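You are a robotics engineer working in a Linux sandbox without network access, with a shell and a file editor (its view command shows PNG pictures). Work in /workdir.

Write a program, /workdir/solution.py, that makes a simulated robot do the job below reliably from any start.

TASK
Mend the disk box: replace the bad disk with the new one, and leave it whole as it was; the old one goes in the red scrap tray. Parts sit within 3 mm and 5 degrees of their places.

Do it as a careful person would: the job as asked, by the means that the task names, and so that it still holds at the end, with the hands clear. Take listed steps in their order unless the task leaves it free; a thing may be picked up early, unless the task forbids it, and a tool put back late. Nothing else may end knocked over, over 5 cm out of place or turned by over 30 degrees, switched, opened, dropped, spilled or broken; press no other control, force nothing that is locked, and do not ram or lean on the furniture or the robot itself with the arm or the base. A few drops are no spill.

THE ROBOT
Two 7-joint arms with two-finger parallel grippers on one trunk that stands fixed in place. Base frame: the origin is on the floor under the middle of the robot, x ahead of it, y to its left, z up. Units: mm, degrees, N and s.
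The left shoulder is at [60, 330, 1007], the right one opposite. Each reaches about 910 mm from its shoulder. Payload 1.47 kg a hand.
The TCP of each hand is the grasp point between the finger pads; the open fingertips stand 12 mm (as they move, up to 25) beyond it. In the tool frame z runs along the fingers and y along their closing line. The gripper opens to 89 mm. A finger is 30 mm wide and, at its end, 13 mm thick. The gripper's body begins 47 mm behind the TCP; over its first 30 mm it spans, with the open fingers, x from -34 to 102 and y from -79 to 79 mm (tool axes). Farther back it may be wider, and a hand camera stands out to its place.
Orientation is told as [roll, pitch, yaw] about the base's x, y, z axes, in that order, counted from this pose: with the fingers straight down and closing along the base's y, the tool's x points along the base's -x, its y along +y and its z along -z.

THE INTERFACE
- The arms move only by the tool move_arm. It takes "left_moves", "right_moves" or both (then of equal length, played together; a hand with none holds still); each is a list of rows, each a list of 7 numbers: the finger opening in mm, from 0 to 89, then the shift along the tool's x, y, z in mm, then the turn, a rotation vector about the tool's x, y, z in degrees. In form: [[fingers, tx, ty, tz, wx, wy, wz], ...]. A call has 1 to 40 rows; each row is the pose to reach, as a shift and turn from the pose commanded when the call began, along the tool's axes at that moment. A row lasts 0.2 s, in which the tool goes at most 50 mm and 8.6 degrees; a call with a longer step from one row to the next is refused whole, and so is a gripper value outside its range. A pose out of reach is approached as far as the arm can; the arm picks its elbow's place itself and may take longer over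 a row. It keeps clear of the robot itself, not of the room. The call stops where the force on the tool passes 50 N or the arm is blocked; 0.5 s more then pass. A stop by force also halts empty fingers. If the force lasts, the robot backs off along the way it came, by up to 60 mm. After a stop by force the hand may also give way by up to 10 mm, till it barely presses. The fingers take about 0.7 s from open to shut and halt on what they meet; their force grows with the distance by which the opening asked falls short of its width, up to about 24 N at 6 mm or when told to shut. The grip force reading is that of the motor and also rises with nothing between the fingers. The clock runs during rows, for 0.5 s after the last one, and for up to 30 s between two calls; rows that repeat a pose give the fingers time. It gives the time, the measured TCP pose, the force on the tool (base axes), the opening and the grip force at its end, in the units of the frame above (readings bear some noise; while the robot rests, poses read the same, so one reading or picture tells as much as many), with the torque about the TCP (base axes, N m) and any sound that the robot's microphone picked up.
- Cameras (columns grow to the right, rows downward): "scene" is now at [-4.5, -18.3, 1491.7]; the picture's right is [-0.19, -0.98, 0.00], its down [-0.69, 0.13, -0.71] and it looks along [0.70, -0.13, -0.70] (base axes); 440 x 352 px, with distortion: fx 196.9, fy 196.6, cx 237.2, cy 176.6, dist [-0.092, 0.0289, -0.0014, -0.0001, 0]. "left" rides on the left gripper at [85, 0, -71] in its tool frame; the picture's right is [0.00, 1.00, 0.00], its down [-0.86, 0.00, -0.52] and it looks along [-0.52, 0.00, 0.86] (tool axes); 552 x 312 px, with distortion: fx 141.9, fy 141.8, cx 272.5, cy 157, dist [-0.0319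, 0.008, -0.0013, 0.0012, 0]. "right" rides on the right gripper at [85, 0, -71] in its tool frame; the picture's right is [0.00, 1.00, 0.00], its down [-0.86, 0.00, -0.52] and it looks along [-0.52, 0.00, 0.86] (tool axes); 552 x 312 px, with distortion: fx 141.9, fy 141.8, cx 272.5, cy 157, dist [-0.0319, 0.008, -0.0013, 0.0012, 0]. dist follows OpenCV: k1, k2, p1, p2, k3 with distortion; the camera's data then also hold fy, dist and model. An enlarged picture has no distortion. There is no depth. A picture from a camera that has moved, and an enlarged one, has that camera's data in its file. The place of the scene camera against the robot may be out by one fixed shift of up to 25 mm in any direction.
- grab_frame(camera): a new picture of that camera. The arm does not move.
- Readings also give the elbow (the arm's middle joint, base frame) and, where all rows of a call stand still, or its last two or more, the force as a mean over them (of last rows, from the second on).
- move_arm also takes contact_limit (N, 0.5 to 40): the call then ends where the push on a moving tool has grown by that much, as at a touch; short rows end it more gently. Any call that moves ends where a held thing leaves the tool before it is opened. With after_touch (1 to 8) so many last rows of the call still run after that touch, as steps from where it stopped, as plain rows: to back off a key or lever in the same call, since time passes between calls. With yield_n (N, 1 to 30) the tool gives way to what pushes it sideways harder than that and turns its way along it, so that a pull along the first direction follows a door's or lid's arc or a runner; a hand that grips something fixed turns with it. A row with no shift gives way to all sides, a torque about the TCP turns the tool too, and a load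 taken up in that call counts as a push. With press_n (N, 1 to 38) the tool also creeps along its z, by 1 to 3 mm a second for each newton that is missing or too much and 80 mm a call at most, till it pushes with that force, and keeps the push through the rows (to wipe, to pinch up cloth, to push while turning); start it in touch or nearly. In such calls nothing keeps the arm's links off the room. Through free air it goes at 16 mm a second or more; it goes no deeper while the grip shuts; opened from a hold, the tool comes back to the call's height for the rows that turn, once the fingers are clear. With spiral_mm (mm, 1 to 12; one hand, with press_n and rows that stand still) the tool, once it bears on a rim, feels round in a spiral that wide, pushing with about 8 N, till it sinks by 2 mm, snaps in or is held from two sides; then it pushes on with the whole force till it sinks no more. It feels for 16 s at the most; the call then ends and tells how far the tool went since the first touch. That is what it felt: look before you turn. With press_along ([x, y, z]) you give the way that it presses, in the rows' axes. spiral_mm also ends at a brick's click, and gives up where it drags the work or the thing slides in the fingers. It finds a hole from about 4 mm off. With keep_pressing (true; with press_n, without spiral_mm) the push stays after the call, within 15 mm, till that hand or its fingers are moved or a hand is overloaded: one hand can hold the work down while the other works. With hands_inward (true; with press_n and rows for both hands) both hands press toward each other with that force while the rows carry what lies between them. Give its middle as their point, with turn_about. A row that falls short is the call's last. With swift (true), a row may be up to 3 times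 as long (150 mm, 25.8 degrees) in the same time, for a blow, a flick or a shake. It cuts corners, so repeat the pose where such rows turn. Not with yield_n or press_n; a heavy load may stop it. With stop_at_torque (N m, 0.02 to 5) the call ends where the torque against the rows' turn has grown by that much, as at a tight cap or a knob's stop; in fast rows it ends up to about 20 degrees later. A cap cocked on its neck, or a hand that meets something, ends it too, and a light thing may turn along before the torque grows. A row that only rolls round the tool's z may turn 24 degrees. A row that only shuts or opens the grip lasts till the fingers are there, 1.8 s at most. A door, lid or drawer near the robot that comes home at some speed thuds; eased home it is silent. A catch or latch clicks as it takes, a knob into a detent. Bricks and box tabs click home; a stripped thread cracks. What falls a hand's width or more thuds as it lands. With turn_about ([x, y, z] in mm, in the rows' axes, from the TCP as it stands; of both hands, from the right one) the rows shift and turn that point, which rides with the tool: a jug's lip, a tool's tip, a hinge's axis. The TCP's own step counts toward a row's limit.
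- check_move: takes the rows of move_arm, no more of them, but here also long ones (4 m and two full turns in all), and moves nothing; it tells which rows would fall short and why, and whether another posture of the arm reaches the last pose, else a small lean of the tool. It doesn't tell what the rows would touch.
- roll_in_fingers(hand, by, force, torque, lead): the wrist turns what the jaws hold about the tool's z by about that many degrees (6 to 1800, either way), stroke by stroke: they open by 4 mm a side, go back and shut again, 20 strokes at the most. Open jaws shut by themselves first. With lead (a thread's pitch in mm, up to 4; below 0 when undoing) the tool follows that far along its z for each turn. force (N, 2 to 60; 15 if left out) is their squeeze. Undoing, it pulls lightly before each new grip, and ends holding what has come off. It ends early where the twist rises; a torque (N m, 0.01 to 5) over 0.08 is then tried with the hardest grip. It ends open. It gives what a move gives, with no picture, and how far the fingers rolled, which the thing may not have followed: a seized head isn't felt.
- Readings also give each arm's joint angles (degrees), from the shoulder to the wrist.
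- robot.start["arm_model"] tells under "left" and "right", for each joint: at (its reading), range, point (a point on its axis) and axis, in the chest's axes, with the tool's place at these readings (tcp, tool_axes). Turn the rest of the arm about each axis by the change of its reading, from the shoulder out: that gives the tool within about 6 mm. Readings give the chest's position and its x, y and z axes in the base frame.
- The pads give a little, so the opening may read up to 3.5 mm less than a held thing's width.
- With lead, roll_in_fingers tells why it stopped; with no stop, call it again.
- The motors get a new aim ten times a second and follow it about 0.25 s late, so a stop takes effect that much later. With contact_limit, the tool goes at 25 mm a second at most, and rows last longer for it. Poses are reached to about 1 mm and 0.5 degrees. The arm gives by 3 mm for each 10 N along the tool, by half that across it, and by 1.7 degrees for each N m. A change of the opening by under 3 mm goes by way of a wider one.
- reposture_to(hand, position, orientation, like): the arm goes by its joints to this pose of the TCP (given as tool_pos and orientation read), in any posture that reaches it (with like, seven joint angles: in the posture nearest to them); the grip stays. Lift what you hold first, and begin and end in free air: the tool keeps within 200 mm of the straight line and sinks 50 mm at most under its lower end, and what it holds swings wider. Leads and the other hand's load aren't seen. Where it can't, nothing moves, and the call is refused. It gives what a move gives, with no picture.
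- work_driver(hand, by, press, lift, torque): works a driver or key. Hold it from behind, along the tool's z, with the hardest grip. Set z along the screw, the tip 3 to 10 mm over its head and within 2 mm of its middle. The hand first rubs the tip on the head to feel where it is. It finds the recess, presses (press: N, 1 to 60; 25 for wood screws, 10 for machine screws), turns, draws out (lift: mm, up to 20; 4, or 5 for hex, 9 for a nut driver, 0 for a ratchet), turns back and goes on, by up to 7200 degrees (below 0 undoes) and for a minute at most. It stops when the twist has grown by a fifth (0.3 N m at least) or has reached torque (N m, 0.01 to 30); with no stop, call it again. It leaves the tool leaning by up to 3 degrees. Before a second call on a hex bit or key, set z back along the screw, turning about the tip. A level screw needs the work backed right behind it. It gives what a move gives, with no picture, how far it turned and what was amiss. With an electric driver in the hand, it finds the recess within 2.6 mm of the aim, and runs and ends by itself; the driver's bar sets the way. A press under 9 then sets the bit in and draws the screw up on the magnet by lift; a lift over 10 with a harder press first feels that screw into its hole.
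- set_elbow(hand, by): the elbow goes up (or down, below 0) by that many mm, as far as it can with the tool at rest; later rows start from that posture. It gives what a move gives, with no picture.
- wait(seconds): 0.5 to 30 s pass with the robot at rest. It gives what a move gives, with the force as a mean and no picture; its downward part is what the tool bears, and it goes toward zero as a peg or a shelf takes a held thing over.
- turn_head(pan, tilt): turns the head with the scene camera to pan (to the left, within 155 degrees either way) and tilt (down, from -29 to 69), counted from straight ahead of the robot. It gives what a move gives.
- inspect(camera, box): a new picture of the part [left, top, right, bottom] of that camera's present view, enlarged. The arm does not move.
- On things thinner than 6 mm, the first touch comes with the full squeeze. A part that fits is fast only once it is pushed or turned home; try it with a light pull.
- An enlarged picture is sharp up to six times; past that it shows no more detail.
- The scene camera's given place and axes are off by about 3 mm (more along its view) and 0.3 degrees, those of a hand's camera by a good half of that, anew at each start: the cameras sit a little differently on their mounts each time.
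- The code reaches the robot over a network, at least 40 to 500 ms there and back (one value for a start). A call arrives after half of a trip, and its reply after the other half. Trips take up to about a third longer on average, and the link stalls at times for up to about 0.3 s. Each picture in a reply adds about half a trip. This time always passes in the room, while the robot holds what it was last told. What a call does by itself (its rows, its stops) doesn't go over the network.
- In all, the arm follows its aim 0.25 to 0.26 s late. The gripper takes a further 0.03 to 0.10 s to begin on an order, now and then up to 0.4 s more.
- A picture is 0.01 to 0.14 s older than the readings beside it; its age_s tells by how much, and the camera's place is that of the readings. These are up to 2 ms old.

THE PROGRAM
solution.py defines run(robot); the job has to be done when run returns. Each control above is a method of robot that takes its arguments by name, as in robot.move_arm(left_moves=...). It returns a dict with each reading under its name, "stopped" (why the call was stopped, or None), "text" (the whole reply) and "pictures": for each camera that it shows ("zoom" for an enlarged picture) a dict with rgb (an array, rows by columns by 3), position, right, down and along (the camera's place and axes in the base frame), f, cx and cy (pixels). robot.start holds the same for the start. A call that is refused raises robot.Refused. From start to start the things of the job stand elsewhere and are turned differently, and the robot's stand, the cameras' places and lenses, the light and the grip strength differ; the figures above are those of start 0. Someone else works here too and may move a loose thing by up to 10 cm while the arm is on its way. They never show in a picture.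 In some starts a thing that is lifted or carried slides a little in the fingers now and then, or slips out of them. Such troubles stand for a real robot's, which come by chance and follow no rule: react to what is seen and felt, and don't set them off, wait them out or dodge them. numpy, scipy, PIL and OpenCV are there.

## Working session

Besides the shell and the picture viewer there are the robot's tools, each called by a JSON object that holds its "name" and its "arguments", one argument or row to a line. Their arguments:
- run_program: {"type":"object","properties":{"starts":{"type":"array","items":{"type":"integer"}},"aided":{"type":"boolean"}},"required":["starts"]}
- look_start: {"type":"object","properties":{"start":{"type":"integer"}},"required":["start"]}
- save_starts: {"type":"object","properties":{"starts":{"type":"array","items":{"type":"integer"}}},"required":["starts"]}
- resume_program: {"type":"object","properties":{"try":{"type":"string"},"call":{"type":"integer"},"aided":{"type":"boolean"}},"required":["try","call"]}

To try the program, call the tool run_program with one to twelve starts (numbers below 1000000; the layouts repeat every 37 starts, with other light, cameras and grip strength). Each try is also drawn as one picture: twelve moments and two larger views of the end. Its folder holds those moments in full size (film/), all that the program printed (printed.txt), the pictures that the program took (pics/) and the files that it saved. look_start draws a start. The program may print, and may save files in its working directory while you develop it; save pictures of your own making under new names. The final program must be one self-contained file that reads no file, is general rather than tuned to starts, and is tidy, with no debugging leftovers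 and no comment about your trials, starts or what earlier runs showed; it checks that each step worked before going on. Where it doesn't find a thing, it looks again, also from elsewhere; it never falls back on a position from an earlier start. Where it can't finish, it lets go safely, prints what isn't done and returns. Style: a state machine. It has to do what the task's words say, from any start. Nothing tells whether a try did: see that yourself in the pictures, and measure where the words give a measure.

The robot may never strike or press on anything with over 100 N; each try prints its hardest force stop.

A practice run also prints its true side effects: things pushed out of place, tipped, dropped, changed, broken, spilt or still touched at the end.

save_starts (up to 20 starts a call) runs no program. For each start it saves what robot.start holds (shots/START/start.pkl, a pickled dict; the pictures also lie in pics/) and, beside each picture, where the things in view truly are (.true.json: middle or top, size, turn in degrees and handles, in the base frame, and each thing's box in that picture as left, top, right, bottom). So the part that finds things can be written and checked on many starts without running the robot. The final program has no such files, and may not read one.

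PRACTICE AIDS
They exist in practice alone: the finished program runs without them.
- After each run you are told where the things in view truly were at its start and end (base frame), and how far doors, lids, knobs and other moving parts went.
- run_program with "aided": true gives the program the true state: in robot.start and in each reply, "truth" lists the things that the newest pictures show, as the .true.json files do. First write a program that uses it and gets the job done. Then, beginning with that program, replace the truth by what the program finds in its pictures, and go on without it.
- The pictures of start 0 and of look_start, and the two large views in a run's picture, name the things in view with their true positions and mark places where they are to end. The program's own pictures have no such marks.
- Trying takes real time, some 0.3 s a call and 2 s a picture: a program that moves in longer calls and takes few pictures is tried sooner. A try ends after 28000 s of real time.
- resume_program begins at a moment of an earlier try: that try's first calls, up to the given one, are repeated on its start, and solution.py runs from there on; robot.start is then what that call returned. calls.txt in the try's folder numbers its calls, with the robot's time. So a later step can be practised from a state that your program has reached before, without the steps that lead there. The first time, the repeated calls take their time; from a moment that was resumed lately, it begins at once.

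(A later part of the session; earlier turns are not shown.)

```bash
cd /workdir; cat > dev/lb.sh <<'E'
#!/bin/bash
# rescue notes with truth of the bar
awk '/FORCED DROP/{f=1} f' runs/$1/log.txt | grep -E "TRUE orange|grip |TROUBLE|ways up|FORCED|hold |lower stop|edge-on|out of reach|was stopped|rested|stopped in" | awk '/TRUE/{t=$0; next} /FORCED|grip |TROUBLE|edge-on|rested/{if(t)print t; t=""} {print}' | sed 's/  */ /g; s/\[ /[/g; s/ \]/]/g; s/clamp bar //; s/orange //; s/right hand out of reach, approached as far as the arm can/OOR/; s/\.\([] ]\)/\1/g' | cut -c1-${2:-170}
E
chmod +x dev/lb.sh; dev/lb.sh 028_start444 | grep -v "lower stop" | head -70
```

```text
 FORCED DROP [0]
 rested [-171 6.5 12.4 13 -81.3 14.9] 0.87
 ways up [0 0 47.6 0 0 0] 1 7 1
 ways up [0 -23.8 52.2 90 0 0] 1 21 17
 grip [29.1 9.6 -5.6 -78.5 52.4 -52.4] goal [-150 23.8 52.2 0 127.3 127.3]
 measure edge-on [-170.7 5.9 12.3 13.2 -81.2 14.9] 0.87
 measure edge-on [-170.4 5.5 12.1 13.3 -81.1 15] 0.84
 hold [-0 -0.1 1.3 0.2 0.1 0] 0.83 0.83
 hold [0.6 -0.1 1.3 0.1 -0.1 0.1] 0.81 0.81
 hold [0.7 0 1.2 0.1 -0.2 0.2] 0.81 0.81
107 t228 move_arm n21 cl4 [494.3, -161.2, 800.9] [1.3, 68.0, -178.7] F[0.5, 0.5, 0.9] w10.8 j[16, 50, 23, 146, 35, -89, -7] stopped in row 18 (right hand): the force on t
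108 t229 move_arm n5 cl4 [494.4, -161.3, 800.9] [0.9, 67.8, -179.4] F[-0.1, -1.1, 0.0] w10.8 j[16, 50, 23, 146, 35, -89, -7] stopped in row 3 (right hand): the force on t
 TRUE [524.0, -180.0, 792.0] yaw -90.0 tilt 90
 measure edge-on [-150.4 23.9 51.4 0 126.7 127.5] 0.83
 ways up [0 0 47.6 0 0 0] 18 7 1
 ways up [0 -23.8 52.2 90 0 0] 18 21 17
 grip [0 53 -6 -69.3 69.3 69.3] goal [-168.8 -0 52.2 69.3 -69.3 -69.3]
 measure edge-on [-151 23.6 51.3 0.4 127 127.4] 0.96
 measure edge-on [-151.1 23.1 51.3 -0.6 -127.1 -127.4] 0.96
 hold [-0.2 -0 0.9 0.4 0.1 -0.1] 0.91 0.91
 hold [0.2 0.6 0.3 -0.1 0 -0.1] 0.95 0.95
 hold [0.7 0.5 -0.1 -0 0.1 -0.1] 0.94 0.94
136 t293 move_arm n21 cl4 [512.9, -180.3, 845.5] [-0.1, 0.1, -0.6] F[-0.7, -0.6, 0.4] w22.0 j[-52, 41, 78, 121, -48, 60, -127] stopped in row 17 (right hand): the force o
137 t294 move_arm n6 cl4 [512.9, -179.9, 845.5] [0.1, -0.2, -0.1] F[0.0, -0.6, 0.6] w22.0 j[-52, 41, 79, 121, -49, 59, -127] stopped in row 3 (right hand): the force on t
 TRUE [531.0, -180.0, 792.0] yaw 0.0 tilt 90
 measure edge-on [-167.9 0.4 52.3 69.5 -69.4 -69.2] 0.96
 ways up [0 0 47.6 0 0 0] 18 7 1
 grip [0 43.7 7.9 -17.7 17.7 88.7] goal [25 -230 47.6 0 0 90]
 measure edge-on [-167.9 0.5 52.2 69.5 -69.4 -69.3] 0.95
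 measure edge-on [-167.5 0.5 52.6 69.7 -69.4 -69.3] 0.95
 hold [0.4 0 2 -0.2 -0.5 -0] 0.84 0.84
 hold [0.8 -0.2 0.8 -0.1 -0.3 -0.1] 0.92 0.92
 hold [0.9 -0.3 -0.2 -0 -0.1 -0.2] 0.94 0.94
174 t366 move_arm n21 cl4 [654.5, -409.5, 795.6] [-0.2, 22.5, 179.4] F[-0.4, -0.5, -0.3] w21.9 j[-149, -36, 141, 113, 61, 24, -51] stopped in row 18 (right hand): the for
175 t367 move_arm n6 cl4 [654.5, -410.6, 795.9] [-0.2, 22.9, 179.9] F[0.7, 1.0, 0.8] w21.9 j[-149, -36, 141, 113, 62, 23, -53] stopped in row 4 (right hand): the force on
 TRUE [700.0, -411.0, 764.0] yaw 0.0 tilt 0
 measure edge-on [25.1 -229.7 47.7 -0 -0 90.1] 0.95
 TRUE [518.0, -178.0, 749.0] yaw -90.0 tilt 82
 FORCED DROP [0]
 rested [-133.7 2.5 12.4 -0 82 0] 0.71
 ways up [0 0 47.6 0 0 0] 6 7 1
 ways up [0 -23.8 52.2 90 0 0] 6 21 17
 grip [-29.1 9.6 -5.6 57.1 -85.5 -85.5] goal [-150 -23.8 52.2 90 -0 -0]
 measure edge-on [-133.7 1.6 12.2 0.5 82.1 0] 0.91
 measure edge-on [-133.7 1.1 12.1 0.6 82.1 -0.1] 0.91
 hold [0.4 -0 -0.3 -0.3 -0.1 0] 0.94 0.94
 hold [0.9 -0.1 -0.1 -0.2 -0.3 0.1] 0.94 0.94
 hold [1 -0.2 -0.4 -0.2 -0.4 0.2] 0.94 0.94
226 t487 move_arm n21 cl4 [495.1, -197.6, 809.7] [0.0, 67.8, 179.7] F[-0.4, 0.3, -0.9] w10.7 j[-54, -88, 114, 146, 175, 23, -73] OOR: row 11 (row 11: the arm would meet t
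 TRUE [525.0, -180.0, 801.0] yaw -100.0 tilt 90
 TROUBLE the did not touch the bench
 hold [0.2 -0.3 -0.2 -0.2 -0.1 0.1] 0.93 0.93
231 t502 move_arm n20 cl4 [531.7, -170.3, 780.9] [8.5, -21.8, -93.7] F[-0.9, 0.7, 0.2] w10.7 j[-83, -87, 93, 114, 69, 72, -101] stopped in row 19 (right hand): the force 
232 t503 move_arm n4 cl4 [532.2, -169.1, 780.7] [8.3, -22.0, -93.5] F[-0.5, 1.1, 0.7] w10.7 j[-83, -87, 93, 113, 68, 72, -101] stopped in row 3 (right hand): the force on
 TRUE [518.0, -178.0, 749.0] yaw -90.0 tilt 82
 rested [-133.6 2.7 12.4 0.2 82 -0.3] 0.72
 ways up [0 0 47.6 0 0 0] 6 7 1
 ways up [0 -23.8 52.2 90 0 0] 6 21 17
 grip [-29.1 9.6 -5.6 57.1 -85.5 -85.5] goal [-150 -23.8 52.2 90 -0 -0]
 measure edge-on [-133.9 1.8 12.2 0.7 82.1 -0.3] 0.94
 measure edge-on [-133.7 1.3 12.3 0.8 82.1 -0.4] 0.90
 hold [0.3 -0.3 -0.8 0.1 -0.5 0.2] 0.94 0.94
 hold [0.9 -0.1 -0.9 0.1 -0.6 0.3] 0.89 0.89
 hold [0.7 0 -1.1 0.1 -0.8 0.4] 0.87 0.87
270 t589 move_arm n21 cl4 [496.9, -196.8, 814.8] [2.0, 68.2, -178.4] F[-0.3, 0.4, 0.1] w10.8 j[-54, -89, 113, 145, 174, 22, -73] OOR: row 6 (row 6: the arm would meet the
 TRUE [526.0, -179.0, 807.0] yaw -98.0 tilt 89
 TROUBLE the did not touch the bench
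 hold [-0.1 0.1 -0.6 0.1 -0.5 0.2] 0.94 0.94
275 t604 move_arm n20 cl4 [531.1, -168.7, 780.2] [8.8, -21.5, -94.0] F[0.1, 0.8, 0.6] w10.8 j[-83, -88, 93, 114, 70, 73, -101] stopped in row 19 (right hand): the force o
276 t605 move_arm n4 cl4 [532.4, -168.8, 780.2] [8.3, -21.5, -93.8] F[-0.3, -0.2, 1.0] w10.8 j[-83, -88, 93, 113, 70, 73, -101] stopped in row 3 (right hand): the force o
```

```bash
cd /workdir; for s in 414 415 418; do echo == $s; dev/lb.sh 028_start$s 190 | grep -E "grip|TROUBLE|OOR|TRUE" | head -17; done
```

```text
== 414
 grip [-21 46.7 -32 -0 -90 -0] goal [-121.8 0 12.4 -0 82 0]
 TRUE [529.0, -179.0, 749.0] yaw -91.0 tilt 82
 grip [-21 46.7 -32 -0 -90 -0] goal [-150 0 0 -180 0 0]
 TRUE [527.0, -178.0, 749.0] yaw -89.0 tilt 82
 TROUBLE the part slipped out of the fingers
 grip [-21 46.7 -32 -0 -90 -0] goal [-121.8 0 12.4 -0 82 0]
 TRUE [528.0, -180.0, 749.0] yaw -90.0 tilt 82
 grip [-21 46.7 -32 -0 -90 -0] goal [-150 0 0 -180 0 0]
206 t541 move_arm n5 [506.1, -227.4, 838.0] [32.7, 89.5, -145.8] F[-0.1, -0.4, -0.5] w11.3 j[-56, 117, 59, 147, -39, -94, -99] OOR: row 2 (row 2: the arm would meet the robot's body; 
 TRUE [525.0, -180.0, 830.0] yaw 92.0 tilt 180
 TROUBLE the arm fell short of its aim
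 TRUE [528.0, -179.0, 749.0] yaw -90.0 tilt 82
 grip [-21 46.7 -32 -0 -90 -0] goal [-121.8 0 12.4 -0 82 0]
 TRUE [529.0, -179.0, 749.0] yaw -90.0 tilt 82
 grip [-21 46.7 -32 -0 -90 -0] goal [-121.8 0 12.4 -0 82 0]
 TRUE [529.0, -179.0, 749.0] yaw -90.0 tilt 82
 grip [-21 46.7 -32 -0 -90 -0] goal [-150 0 0 -180 0 0]
== 415
 TRUE [527.0, -180.0, 764.0] yaw -90.0 tilt 0
 TRUE [551.0, -184.0, 749.0] yaw -95.0 tilt 82
 grip [-21 46.7 -32 -0 -90 -0] goal [-150 0 0 -180 0 0]
124 t262 move_arm n4 [504.4, -226.9, 881.8] [-3.4, 88.5, -179.8] F[0.4, -0.6, -0.4] w11.2 j[-57, 117, 67, 154, -31, -94, -105] OOR: row 2 (row 2: joint 2, 6 at its end (1 is at the sh
126 t265 move_arm n7 [503.9, -227.1, 843.4] [-19.6, 89.4, 162.2] F[0.5, 0.1, -0.4] w11.2 j[-56, 117, 60, 149, -39, -94, -99] OOR: row 4 (row 4: the arm would meet the robot's body; 
 TRUE [523.0, -180.0, 835.0] yaw 92.0 tilt 179
 TROUBLE the arm fell short of its aim
127 t267 move_arm n6 [505.2, -228.2, 872.7] [-25.0, 89.4, 157.3] F[0.0, -0.5, -0.4] w11.2 j[-56, 117, 65, 152, -34, -95, -103] OOR: row 5 (row 5: joint 2, 6 at its end (1 is at the sh
 TRUE [550.0, -184.0, 749.0] yaw -95.0 tilt 82
 grip [-21 46.7 -32 -0 -90 -0] goal [-150 0 0 -180 0 0]
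168 t381 move_arm n4 [505.3, -228.2, 880.8] [10.1, 89.3, -167.2] F[0.8, 0.0, -0.8] w11.4 j[-56, 117, 67, 153, -32, -95, -105] OOR: row 3 (row 3: joint 2, 6 at its end (1 is at the sh
170 t384 move_arm n7 [503.4, -227.8, 846.1] [-63.0, 89.7, 119.2] F[0.4, 0.6, -0.8] w11.4 j[-57, 118, 60, 149, -39, -94, -100] OOR: row 4 (row 4: the arm would meet the robot's body; 
 TRUE [521.0, -180.0, 839.0] yaw 93.0 tilt 180
 TROUBLE the arm fell short of its aim
 TRUE [550.0, -184.0, 749.0] yaw -95.0 tilt 82
 grip [-21 46.7 -32 -0 -90 -0] goal [-121.8 0 12.4 0 82 -0]
 TRUE [529.0, -180.0, 749.0] yaw -90.0 tilt 82
== 418
 grip [-21 46.7 -32 -0 -90 -0] goal [-150 -0 0 -180 0 0]
109 t249 move_arm n7 [486.0, -277.0, 771.6] [-61.6, 89.9, 118.4] F[0.5, 0.1, -0.3] w26.4 j[-60, 111, 42, 142, -49, -95, -82] OOR: row 4 (row 4: the arm would meet the robot's body; 
 TRUE [522.0, -230.0, 764.0] yaw 90.0 tilt 180
 TROUBLE the arm fell short of its aim
111 t251 move_arm n7 [486.0, -277.0, 771.6] [-70.0, 89.9, 110.0] F[0.1, 1.5, 0.3] w26.4 j[-60, 111, 42, 142, -49, -95, -82] OOR: row 2 (row 2: the arm would meet the robot's body; 
112 t255 move_arm n25 [485.6, -278.0, 924.1] [-60.5, 89.9, 120.1] F[-0.2, 0.4, 0.1] w26.4 j[-68, 117, 71, 164, -26, -94, -111] OOR: row 14 (row 14: joint 2, 6 at its end (1 is at the 
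113 t256 move_arm n7 [486.2, -278.5, 935.2] [147.4, 89.8, -31.7] F[0.8, -0.7, -0.1] w26.4 j[-68, 117, 74, 164, -24, -94, -112] OOR: row 2 (row 2: joint 2, 6 at its end (1 is at the sh
115 t258 move_arm n7 [487.8, -281.1, 950.6] [163.6, 89.7, -15.0] F[-0.6, -0.1, -0.2] w26.4 j[-67, 117, 79, 165, -20, -95, -114] OOR: row 3 (row 3: joint 2, 6 at its end (1 is at the sh
 TROUBLE the lies where the fingers cannot take it
118 t269 move_arm n7 [486.2, -280.8, 950.4] [161.6, 89.7, -17.1] F[0.0, 0.5, 0.5] w26.4 j[-67, 117, 78, 165, -20, -95, -114] OOR: row 2 (row 2: the arm would meet the robot's body; 
119 t270 move_arm n11 [486.3, -280.8, 950.4] [162.1, 89.7, -16.6] F[-0.4, 1.1, -0.7] w26.4 j[-67, 117, 78, 165, -20, -95, -114] OOR: row 2 (row 2: the arm would meet the robot's body; 
120 t271 move_arm n6 [486.3, -280.8, 950.4] [162.3, 89.7, -16.4] F[0.0, 0.5, -0.1] w26.4 j[-67, 117, 78, 165, -20, -95, -114] OOR: row 1 (row 1: the arm would meet the robot's body; 
122 t272 move_arm n6 [486.3, -280.8, 950.4] [162.2, 89.7, -16.4] F[0.4, -0.1, -0.3] w26.4 j[-67, 117, 78, 165, -20, -95, -114] OOR: row 1 (row 1: the arm would meet the robot's body; 
125 t273 move_arm n6 [486.3, -280.8, 950.4] [162.3, 89.7, -16.4] F[0.7, 0.0, -0.3] w26.4 j[-67, 117, 78, 165, -20, -95, -114] OOR: row 1 (row 1: the arm would meet the robot's body; 
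128 t285 move_arm n6 [486.3, -280.8, 950.4] [162.1, 89.7, -16.5] F[0.3, -1.1, -0.2] w26.4 j[-67, 117, 78, 165, -20, -95, -114] OOR: row 1 (row 1: the arm would meet the robot's body; 
131 t306 move_arm n6 [486.3, -280.8, 950.4] [162.3, 89.7, -16.4] F[0.2, -1.3, 0.0] w26.4 j[-67, 117, 78, 165, -20, -95, -114] OOR: row 1 (row 1: the arm would meet the robot's body; 
134 t337 move_arm n6 [486.3, -280.8, 950.4] [162.1, 89.7, -16.6] F[0.1, 0.1, 0.5] w26.4 j[-67, 117, 78, 165, -20, -95, -114] OOR: row 1 (row 1: the arm would meet the robot's body; 
```

```bash
cd /workdir; grep -B5 -m1 "arm was stopped" runs/028_start416/log.txt | sed 's/  */ /g' | cut -c1-330; grep -A6 -m1 "arm was stopped" runs/028_start416/log.txt | sed 's/  */ /g' | cut -c1-200; dev/lb.sh 028_start416 150 | grep -E "grip" | head -3; echo; dev/lb.sh 028_start417 190 | grep -E "grip|TROUBLE|ways" | head -12; grep -c check_move runs/028_start417/log.txt
```

```text
 grip [ 0. 43.7 7.9 -17.7 -17.7 -88.7] goal [-150. 0. 47.6 0. 0. 0. ]
 == state grasp clamp bar
191 t403 move_arm n40 [458.8, -232.7, 983.0] [-0.7, 66.2, -178.7] F[-0.7, 0.6, 0.5] w37.5 j[-131, 14, 169, 171, 46, -50, -19] 
192 t404 move_arm n3 [457.0, -229.9, 980.9] [0.2, 67.5, 179.9] F[-0.1, -0.1, 0.0] w37.5 j[-124, 10, 166, 170, 50, -55, -18] 
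193 t405 move_arm n7 [457.0, -229.2, 973.4] [0.2, 67.5, 179.9] F[-0.5, 0.0, 0.1] w37.5 j[-123, 8, 164, 170, 48, -56, -15] stops so far: 1 | stopped in row 3 (right hand): the arm was blocked (arm near the robot's body); the commanded pose is now the 
 TROUBLE the arm was stopped on its way
 TROUBLE the arm was stopped on its way
194 t406 move_arm n3 [457.1, -229.4, 973.2] [0.3, 67.5, 180.0] F[0.0, -0.4, 0.4] w37.5 j[-123, 8, 164, 170, 48, -56, -15] stops so far: 1
195 t408 move_arm n7 [446.4, -229.8, 978.0] [0.3, 67.5, 180.0] F[-0.2, 0.1, -0.2] w37.5 j[-126, 11, 170, 172, 51, -56, -17] right hand out of reach, approached as far as the arm can: row 3 (row 3: the
196 t410 move_arm n9 [446.1, -229.0, 1059.7] [0.1, 67.5, 179.8] F[0.7, 0.1, 0.3] w37.5 j[-107, 29, 158, 160, 76, -56, -53] stops so far: 1
 == state unwind clamp bar
197 t415 move_arm n40 [476.8, -242.1, 1091.6] [-0.1, 38.3, -116.5] F[0.3, -0.9, 0.2] w88.7 j[-47, 83, 136, 104, 109, -94, -175] right hand out of reach, approached as far as the arm can: row 18 (row 1
 REFUSED move_arm row 1 steps farther than a row can; nothing moved
 grip [8 46.7 -51.4 0 157.5 0] goal [-150 0 0 -0 180 0]
 grip [0 58.7 -48 -100.8 100.8 41.8] goal [-150 23.8 52.2 0 127.3 127.3]
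 grip [0 53 -6 -69.3 69.3 69.3] goal [-168.8 0 52.2 69.3 -69.3 -69.3]

 ways up [0 0 47.6 0 0 0] 1 11 1
 grip [-0 -43.7 7.9 17.7 17.7 -88.7] goal [-150 0 47.6 0 0 0]
 ways up [0 0 47.6 0 0 0] 1 11 1
 ways up [0 -23.8 52.2 90 0 0] 1 30 28
 ways up [0 23.8 52.2 -90 0 0] 1 30 75
 ways up [0 0 0 0 180 0] 1 18 124
 grip [-21 46.7 -32 -0 -90 -0] goal [-150 0 0 -180 0 0]
 ways up [0 0 47.6 0 0 0] 21 9 1
 ways up [0 -23.8 52.2 90 0 0] 21 30 28
 ways up [0 23.8 52.2 -90 0 0] 21 29 75
 ways up [0 0 0 0 180 0] 21 18 124
 grip [-14.8 46.7 -46.8 -0 -135 -0] goal [-130 155 0 -180 0 0]
650
```

```bash
cd /workdir/dev; ls; wc -l p*.py; cat build.py; cat p1_geom.py
```

```text
build.py
disk_cases.pkl
ed.py
kin.py
lb.sh
lg.sh
lib.py
m1.py
m2.py
mont.py
off.py
old1
old2
old3
old4
p1_geom.py
p2_vision.py
p3_models.py
p4_arm.py
p5_scene.py
p6_job.py
p9_dev.py
reach.py
sum.py
t1.py
t10.py
t11.py
t12.py
t13.py
t14.py
t15.py
t16.py
t2.py
t3.py
t4.py
t5.py
t6.py
t7.py
t8.py
t9.py
tune.py
tune2.py
view.py
vis.py
x_bar.py
x_data.py
x_data2.py
x_drop.py
x_fault.py
x_pull.py
x_push.py
x_tmp.py
x_tumble.py
  101 p1_geom.py
  382 p2_vision.py
   76 p3_models.py
  173 p4_arm.py
  204 p5_scene.py
  554 p6_job.py
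   87 p9_dev.py
 1577 total
import sys,glob
src=''.join(open(f).read() for f in sorted(glob.glob('/workdir/dev/p[1-8]_*.py')))
if len(sys.argv)>1 and sys.argv[1]=='final':
    src=''.join(l for l in src.splitlines(True) if not l.rstrip().endswith('# dev'))
else:
    src+=open('/workdir/dev/p9_dev.py').read()
    if len(sys.argv)>1: src+=open(sys.argv[1]).read()
open('/workdir/solution.py','w').write(src)
compile(src,'solution.py','exec')
print(len(src.splitlines()),'lines')
"""Mend the disk box: take off lid and clamp bar, scrap the bad disk, fit the new one, close up.

The right arm does the work. Its hand camera finds each part by fitting a model of the part's edges to
the pictures. Units are mm, degrees and N; a pose is a 4 x 4 matrix, in the base frame unless named otherwise.
"""
from collections import namedtuple
from contextlib import suppress
from functools import partial
from itertools import islice, product

import cv2
import numpy as np
from scipy.optimize import least_squares
from scipy.spatial.transform import Rotation

X, Y, Z = np.eye(3)


# ---------------------------------------------------------------- poses

def shift(x=0.0, y=0.0, z=0.0):
    pose = np.eye(4)
    pose[:3, 3] = x, y, z
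    return pose


def turn(axis, degrees=1.0):
    pose = np.eye(4)
    pose[:3, :3] = Rotation.from_rotvec(np.asarray(axis, float) * degrees, degrees=True).as_matrix()
    return pose


def from_six(six):
    return shift(*six[:3]) @ turn(six[3:])


def to_six(pose):
    return np.r_[pose[:3, 3], Rotation.from_matrix(pose[:3, :3]).as_rotvec(degrees=True)]


def inverse(pose):
    return np.linalg.inv(pose)


def apply(pose, points):
    return np.asarray(points, float) @ pose[:3, :3].T + pose[:3, 3]


def blend(start, end, part):
    """The pose that lies the given part of the way from start to end."""
    return start @ from_six(part * to_six(inverse(start) @ end))


def gap(a, b):
    """Distance and angle between two poses."""
    six = to_six(inverse(a) @ b)
    return np.linalg.norm(six[:3]), np.linalg.norm(six[3:])


def near(a, b, distance, angle):
    return bool(np.all(np.less(gap(a, b), (distance, angle))))


def heading(pose):
    """The turn of a pose about the vertical, told by its y axis."""
    return np.degrees(np.arctan2(-pose[0, 1], pose[1, 1]))


def tilt(pose):
    return np.degrees(np.arccos(np.clip(pose[2, 2], -1, 1)))


def level(pose):
    return shift(*pose[:3, 3]) @ turn(Z, heading(pose))


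def spun(pose, yaw):
    """The pose turned about the vertical through its origin."""
    return shift(*pose[:3, 3]) @ turn(Z, yaw) @ shift(*-pose[:3, 3]) @ pose


def raised(pose, height):
    return shift(z=height) @ pose


def wrap(degrees, period=360.0):
    return (degrees + period / 2) % period - period / 2


def unit(vectors):
    return vectors / np.maximum(np.linalg.norm(vectors, axis=-1, keepdims=True), 1e-9)


DOWN = turn(Y, 180)


def tool_pose(position, yaw=0.0, lean=0.0):
    """A tool pose with the fingers down, turned by yaw and leaning them away from the camera's side."""
    return shift(*position) @ turn(Z, yaw) @ turn(Y, -lean) @ DOWN
```

```bash
cd /workdir/dev; cat p4_arm.py
```

```text
# ---------------------------------------------------------------- arm and camera

class Trouble(Exception):
    """A step did not work."""


class Dropped(Trouble):
    """The held part has left the fingers."""


class Short(Trouble):
    """The arm did not reach its aim."""


class Stuck(Trouble):
    """A trouble that is not likely to pass with another try."""


SHOULDER = np.array([60.0, -330.0, 1007.0])
EASY_JOINTS = [5, 0, 10, 90, -5, 70, -165]


def overreach(tool):
    """By how much a tool pose lies beyond the right arm's reach."""
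    axis = tool[:3, 2]
    back = SHOULDER - (tool[:3, 3] - 247 * axis)
    return np.linalg.norm(back - 76 * unit(back - (back @ axis) * axis)) - 649


def within_reach(tool):
    """The tool pose, drawn level toward the shoulder until it is reached with ease."""
    while overreach(tool) > -6:
        tool = shift(*2 * unit((SHOULDER - tool[:3, 3]) * (1, 1, 0))) @ tool
    return tool


def swing(start, end, share):
    """Blends two tool poses, turning about the vertical on the side on which the wrist has play."""
    first, last = (wrap(heading(pose) + 100) - 100 for pose in (start, end))
    return spun(blend(spun(start, -first), spun(end, -last), share), first + share * (last - first))


def pose_of(reading, side):
    pose = shift(*reading[f'{side}_tool_pos'])
    pose[:3, :3] = Rotation.from_euler('xyz', reading[f'{side}_orientation'], degrees=True).as_matrix()
    return pose @ DOWN


class Arm:
    """The right arm. aim is the commanded tool pose, from which the rows of a move are counted."""

    def __init__(self, robot):
        self.robot, self.reading = robot, robot.start
        self.aim, self.opening = self.pose, 89.0
        self.heard = ''

    @property
    def pose(self):
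        return pose_of(self.reading, 'right')

    @property
    def width(self):
        return self.reading['right_width']

    @property
    def force(self):
        return np.array(self.reading['right_wrist_force'])

    @property
    def snapped(self):
        """Whether a catch was heard to take, and not to let go since."""
        return self.heard.rfind('snap') > self.heard.rfind('pop')

    def rows(self, poses):
        return [[self.opening, *to_six(inverse(self.aim) @ pose).round(3).tolist()] for pose in poses]

    def reaches(self, poses):
        """Whether the arm could go through the poses from where it is."""
        way = [swing(a, b, share) for a, b in zip([self.aim] + poses, poses) for share in (0.25, 0.5, 0.75, 1)]
        return 'fall short' not in self.robot.check_move(right_moves=self.rows(way))['text']

    def follow(self, poses, trust=0.6, **options):
        """Runs through the poses, a row each; tells whether it got to the end without a stop.

        trust is the weight of the last pose, against the measured one, in the new aim. Under load the arm lags.
        """
        for first in range(0, len(poses), 40):
            batch = poses[first:first + 40]
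            self.reading = self.robot.move_arm(right_moves=self.rows(batch), **options)
            self.heard += ''.join(line for line in self.reading['text'].splitlines() if line.startswith('heard'))
            stop, loaded = self.reading['stopped'], np.linalg.norm(self.force) > 10
            short = 'out of reach' in self.reading['text'] or (gap(self.pose, batch[-1])[0] > 12 and not loaded)
            self.aim = self.pose if stop or short else blend(self.pose, batch[-1], 1.0 if loaded else trust)
            if stop and 'left the tool' in stop:
                raise Dropped('the part slipped out of the fingers')
            if stop:
                return False
        return True

    def glide(self, path, speed=160.0):
        """Goes to a pose, or along a path of poses over 0 to 1, starting and ending softly."""
        if not callable(path):
            path = partial(swing, self.aim, path)
        marks = [path(part) for part in np.linspace(0, 1, 13)]
        distance, angle = 12 * np.max([gap(a, b) for a, b in zip(marks, marks[1:])], axis=0)
        count = int(np.ceil(max(distance / speed, angle / 38) * np.pi / 2 / 0.2)) + 2
        offset = inverse(marks[0]) @ self.aim
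        parts = (1 - np.cos(np.pi * np.arange(1, count + 1) / count)) / 2
        if not self.follow([path(part) @ blend(offset, np.eye(4), min(1, 4 * part)) for part in parts]):
            raise Trouble('the arm was stopped on its way')
        if gap(marks[-1], self.pose)[0] > 12:
            raise Short('the arm fell short of its aim')

    def feel(self, target, limit, step=4.0):
        """Creeps toward a pose; tells whether it met a push of limit (N) on the way."""
        distance, angle = gap(self.aim, target)
        count = int(max(distance / step, angle / 3)) + 1
        poses = [blend(self.aim, target, (row + 1) / count) for row in range(count)]
        return not self.follow(poses, contact_limit=limit)

    def settle(self, target):
        """Trims what is left of the way to a pose that the tool is about at."""
        for _ in range(2):
            distance, angle = gap(target, self.pose)
            if distance < 1.0 and angle < 0.6:
                break
            self.follow([self.aim @ from_six(0.7 * to_six(inverse(self.pose) @ target))] * 2)

    def push(self, force, steps, until):
        """Feels its way to a vertical force on the tool, with none from the side; tells whether until() came true."""
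        for _ in range(steps):
            if until():
                return True
            self.follow([shift(*np.clip(0.2 * (self.force - force * Z), -1.2, 1.2)) @ self.aim] * 3, trust=1.0)
        return until()

    def fingers(self, opening):
        self.opening = float(opening)
        self.follow([self.aim] * 3)

    def reposture(self, target):
        orientation = Rotation.from_matrix((target @ DOWN)[:3, :3]).as_euler('xyz', degrees=True)
        self.reading = self.robot.reposture_to(hand='right', position=target[:3, 3].tolist(),
                                               orientation=orientation.tolist(), like=EASY_JOINTS)
        self.aim = self.pose

    def cramped(self):
        joints = self.reading['right_joint angles']
        return abs(joints[0]) > 60 or abs(joints[2]) > 60 or abs(joints[4]) > 80


class Camera:
    """The right hand's camera."""

    def __init__(self, robot, arm):
        self.robot, self.arm = robot, arm
        self.mount, self.white = np.eye(4), np.ones(3)
        self.finder = View(robot.start['pictures']['right'])
        self.offset = inverse(arm.pose) @ self.finder.given

    def wide(self):
        return View(self.robot.grab_frame(camera='right')['pictures']['right'], self.mount, self.white)

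    def zoom(self, points, margin=14):
        """An enlarged view of the points."""
        self.finder.given = self.arm.pose @ self.offset
        pixels = self.finder.project(points)
        low = np.clip(pixels.min(axis=0) - margin, 0, self.finder.size - 60)
        high = np.clip(pixels.max(axis=0) + margin, low + 60, self.finder.size)
        reply = self.robot.inspect(camera='right', box=[int(value) for value in (*low, *high)])
        return View(reply['pictures']['zoom'], self.mount, self.white)
```

```bash
cd /workdir/dev; cat p5_scene.py
```

```text
# ---------------------------------------------------------------- what is known of the bench

# tool is the tool's pose in the part's frame, and shape what the camera sees of the part from there.
# The fingers hold width; they open to opening for it, and feel their way in over the last depth.
# The part is still held well when it has slid by slack.
Grasp = namedtuple('Grasp', 'tool shape width opening depth slack', defaults=(38, 7))


def disk_grasps(colour, usual):
    """The usual grasp at a disk's top, then deep ones from all round its rim, with the camera on either side."""
    grasps, whole = [Grasp(usual, disk_top(colour), 20, 38)], whole_disk(colour)
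    half = np.array(DISK_BODY.size) / 2
    for side, roll, lean in product((0, -20, 20, -40, 40), (0, 180), range(-180, 180, 10)):
        axes = tool_pose((0, 0, 0), 0, lean)
        tool = axes @ shift(side, 0, 32 - abs(axes[:3, 2]) @ half) @ turn(Z, roll)
        if np.all(abs(tool[:3, 3]) < half - 5):
            grasps.append(Grasp(shift(*DISK_BODY.middle) @ tool, whole, 20, 44, 62, 18))
    return grasps


def bar_grasps():
    """The usual grasp, so shallow that the fingertips keep off the disks, then others from all sides.

    Those close across the beam, across a leg either way, or on the beam's top and underside.
    """
    grasps = [Grasp(tool_pose((0, 0, 15.5), -90), BAR, 22, 45)]
    spots = [(shift(0, 38, -6) @ turn(Z, 90), 22, 15), (shift(0, 46.7, -36) @ turn(Z, 90), 11, 17),
             (shift(0, 46.7, -32) @ turn(Z, 0), 11, 21), (shift(6, 0, -5.6) @ turn(X, 90), 11, 25)]
    for (spot, width, back), twin, roll, lean in product(spots, (0, 180), (0, 180), np.arange(0, 360, 22.5)):
        tool = turn(Z, twin) @ spot @ turn(Y, lean) @ turn(Z, roll) @ shift(z=-back)
        if clearance(hands([tool], width + 2), [(BAR, np.eye(4))]) > 0:
            grasps.append(Grasp(tool, BAR, width, width + 16))
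    return grasps


def resting(shape, rotation):
    """The pose in which a shape, so turned, rests on a level plane with its middle over the origin."""
    corners = apply(rotation, shape.corners())
    return shift(*-(corners.min(axis=0) + np.ptp(corners, axis=0) * (0.5, 0.5, 0))) @ rotation


class Part:
    """A part to be handled.

    The first of grasps is its usual one. shape tells it from straight above, and whole from any side.
    seat is its place in the box's frame, and aside the place where it is best set down.
    lies are the ways in which it can rest on the bench: upright, then toppled by each of topples.
    pose is where it rests (None if not known), and hold its pose in the tool's frame.
    """

    def __init__(self, name, height, weight, grasps, seat, aside, topples=()):
        self.name, self.height, self.weight, self.seat, self.aside = name, height, weight, seat, aside
        self.grasps, self.usual, self.shape, self.whole = grasps, grasps[0], grasps[0].shape, grasps[-1].shape
        self.lies = [resting(self.shape, rotation) for rotation in (np.eye(4), *topples)]
        self.pose = self.hold = self.taken_from = None
        self.fast = False

    def over(self, pose, foot):
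        """A pose of the part, raised if need be so that its lowest corner is at the height foot."""
        return raised(pose, max(foot - heights([(self.shape, pose)]).min(), 0))


class Scene:
    def __init__(self):
        self.box = self.tray = self.holder = self.mat = self.furniture = None
        self.lid = Part('lid', LID_HEIGHT, 1.3, [Grasp(tool_pose((0, 0, 26), -90), LID, 18, 50)],
                        shift(z=LID_SEAT), (-110, -150))
        self.bar = Part('clamp bar', BAR_HEIGHT, 0.4, bar_grasps(), shift(z=BAR_SEAT), (-150, 0),
                        [turn(X, 90), turn(X, -90), turn(Y, 180), turn(Y, 82), turn(Y, -82)])
        self.bad = Part('bad disk', DISK_HEIGHT, 4.0, disk_grasps('red', tool_pose((-3, 0, 2), 0, 10)),
                        None, (30, -220))
        self.new = Part('new disk', DISK_HEIGHT, 4.0, disk_grasps('green', tool_pose((-6, 0, 3), 0, 20)),
                        None, (30, -220))
        self.disks, self.parts = [self.bad, self.new], [self.lid, self.bar, self.bad, self.new]

    def seat(self, part):
        return self.box @ part.seat

    def seated(self, part, distance=3.0, angle=4.0):
        return part.pose is not None and part.seat is not None and near(part.pose, self.seat(part), distance, angle)

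    def fitted(self, part):
        return part.fast and self.seated(part)

    def on_bench(self, part):
        return tilt(part.pose) < 4 and abs(part.pose[2, 3] - self.box[2, 3] - part.height) < 4

    def in_tray(self, part):
        middle = apply(inverse(self.tray) @ part.pose, (0, 0, -part.height / 2))
        return bool(np.all(abs(middle) < (45, 30, 40)))

    def near_box(self, point):
        return np.linalg.norm((point - self.box[:3, 3])[:2]) < 380

    def could_rest(self, part, pose):
        """Whether a part in a pose is neither sunk in the bench, nor afloat over it, nor in the other disk."""
        corners = apply(pose, part.whole.corners())
        others = [(disk.whole, disk.pose) for disk in self.disks if disk is not part and disk.pose is not None]
        return (self.near_box(corners.mean(axis=0)) and -20 < corners[:, 2].min() - self.box[2, 3] < 150
                and not (others and clearance([(part.whole, pose)], others) < -8))

    def settled(self, part, pose):
        """The nearest pose in which the part rests on the bench in one of its lies."""
        lie = max(part.lies, key=lambda lie: lie[2, :3] @ pose[2, :3])
        foot = level(pose @ inverse(lie))
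        return raised(foot, (self.box - foot)[2, 3]) @ lie

    def move_box(self, pose):
        """Takes a new pose for the box, and with it for the parts that sit in it."""
        for part in filter(self.seated, self.parts):
            part.pose = pose @ part.seat
        self.box = pose

    def open_box(self):
        """The box with its good disk, or with both disks as long as they have not been told apart."""
        slots = [slot for slot in SLOTS if self.bad.seat is None or slot != self.bad.seat[1, 3]]
        labels = GOOD_DISK.blocks if len(slots) == 1 else [DISK_BODY]
        return Shape(OPEN_BOX.blocks + [block for slot in slots for block in Shape(labels).placed(0, slot, DISK_SEAT)])

    def things(self, without=None):
        """All that stands on the bench, as (shape, pose) pairs."""
        things = [(self.open_box(), self.box), (HOLDER, self.holder), (TRAY_WALLS, self.tray)]
        things += [(part.whole, part.pose) for part in self.parts if part is not without]
        return [(shape, pose) for shape, pose in things if pose is not None]

    def room(self, part, pose, grasp):
        """The least gap that the hand has to anything else on its way down to a grasp of the part in a pose."""
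        tool = pose @ grasp.tool
        above = [within_reach(raised(tool @ shift(z=-grasp.depth), height)) for height in (0, 40, 80, 120)]
        return clearance(hands([tool] + above, grasp.opening), self.things(part) + self.furniture)

    def takes(self, part, pose, grasp):
        """Whether there is play in the wrist, reach and room for a grasp of the part in a pose."""
        tool = pose @ grasp.tool
        return (tilt(tool) > 90 and not 15 < heading(tool) < 150 and overreach(tool) < -6
                and self.room(part, pose, grasp) > 2)

    def passage(self, part, grasp, start, goal):
        """The least height of its foot at which the part can be carried from over one pose to over another."""
        things, margin = self.things(part) + self.furniture, 10 if part is self.lid else 16
        foot = self.box[2, 3] + 20
        while foot < self.box[2, 3] + 270:
            ends = [part.over(pose, foot) @ grasp.tool for pose in (start, goal)]
            tools = [swing(*ends, share) for share in np.linspace(0, 1, 14)]
            lack = max(margin - clearance([(part.shape, tool @ inverse(grasp.tool)) for tool in tools], things),
                       5 - clearance(hands(tools, grasp.width), things))
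            if lack < 0:
                break
            foot += lack + 0.5
        return foot

    def map_mat(self, view):
        """Notes where the bench's mat is bare, and from its edges where the bench and the placard are.

        What this view cannot show stays as it was seen before.
        """
        steps = np.arange(-350, 351, 2.5)
        points = apply(self.box, np.stack(np.meshgrid(steps, steps, [0.0], indexing='ij'), -1)[:, :, 0])
        points, earlier = self.mat or (points, False)
        pixels = view.project(points)
        mat, green = (view.sample(view.channel(colour), pixels) for colour in ('mat', 'board'))
        bare = (mat > 0.035) & (green < np.median(green[mat > 0.035]) + 0.1) & view.shows(pixels)
        count, patches, sizes, _ = cv2.connectedComponentsWithStats(cv2.erode(bare.astype(np.uint8), np.ones((3, 3))))
        if count < 2:
            raise Trouble('the bench was not found')
        seen = Shape([]).seen(np.eye(4), view, points.reshape(-1, 3), self.things()).reshape(bare.shape)
        self.mat = points, bare | earlier & (cv2.erode(seen.astype(np.uint8), np.ones((7, 7))) == 0)
        if self.furniture is None:
            mat = patches == 1 + np.argmax(sizes[1:, cv2.CC_STAT_AREA])
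            xs, ys = (steps[mat.sum(axis=axis) > 20] for axis in (1, 0))
            self.furniture = [(BENCH, self.box @ shift(xs[0] - BENCH_RIM, ys[0] - BENCH_RIM)),
                              (PLACARD, self.box @ shift(xs[-1], ys[0]) @ turn(Y, PLACARD_LEAN))]
            note('bench', xs[0], xs[-1], ys[0])  # dev

    def free_places(self, part, lie, grasps):
        """Poses, well apart, in which the part can rest on the mat in a lie and be taken by one of the grasps.

        The nearest to its preferred place comes first.
        """
        points, bare = self.mat
        window = (np.ptp(apply(lie, part.shape.corners()), axis=0)[1::-1] + 28) // 5 * 2 + 1
        places = points[::2, ::2][cv2.blur(bare.astype(np.float32), window.astype(int))[::2, ::2] > 0.985]
        places = places[np.argsort(np.linalg.norm(places - apply(self.box, (*part.aside, 0)), axis=1))[:1000]]
        while len(places):
            pose = shift(*places[0]) @ turn(Z, heading(self.box)) @ lie
            high = part.over(pose, self.box[2, 3] + 150)
            free = (clearance([(part.shape, pose)], self.things(part)) > 12
                    and any(overreach(high @ grasp.tool) < 0 and self.takes(part, pose, grasp) for grasp in grasps))
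            places = places[np.linalg.norm(places - places[0], axis=1) > (25 if free else min(len(grasps), 12))]
            if free:
                yield pose

    def ways_up(self, part):
        """Moves, each a grasp and a place, that stand the part up on the mat, or else lead to one that does."""
        handy, onward = [grasp for grasp in part.grasps if self.takes(part, part.pose, grasp)], [part.usual]
        for lie in part.lies if handy else []:
            places = [place for yaw in (0, -45, -90, 45, 90, 180)
                      for place in islice(self.free_places(part, turn(Z, yaw) @ lie, onward), 5)]
            handy.sort(key=lambda grasp: -min(tilt(part.pose @ grasp.tool), tilt(lie @ grasp.tool)) // 15)
            note('ways up', to_six(lie), len(handy), len(places), len(onward))  # dev
            yield from product(handy, places)
            onward = onward + [grasp for grasp in part.grasps if any(self.takes(part, at, grasp) for at in places)]
```

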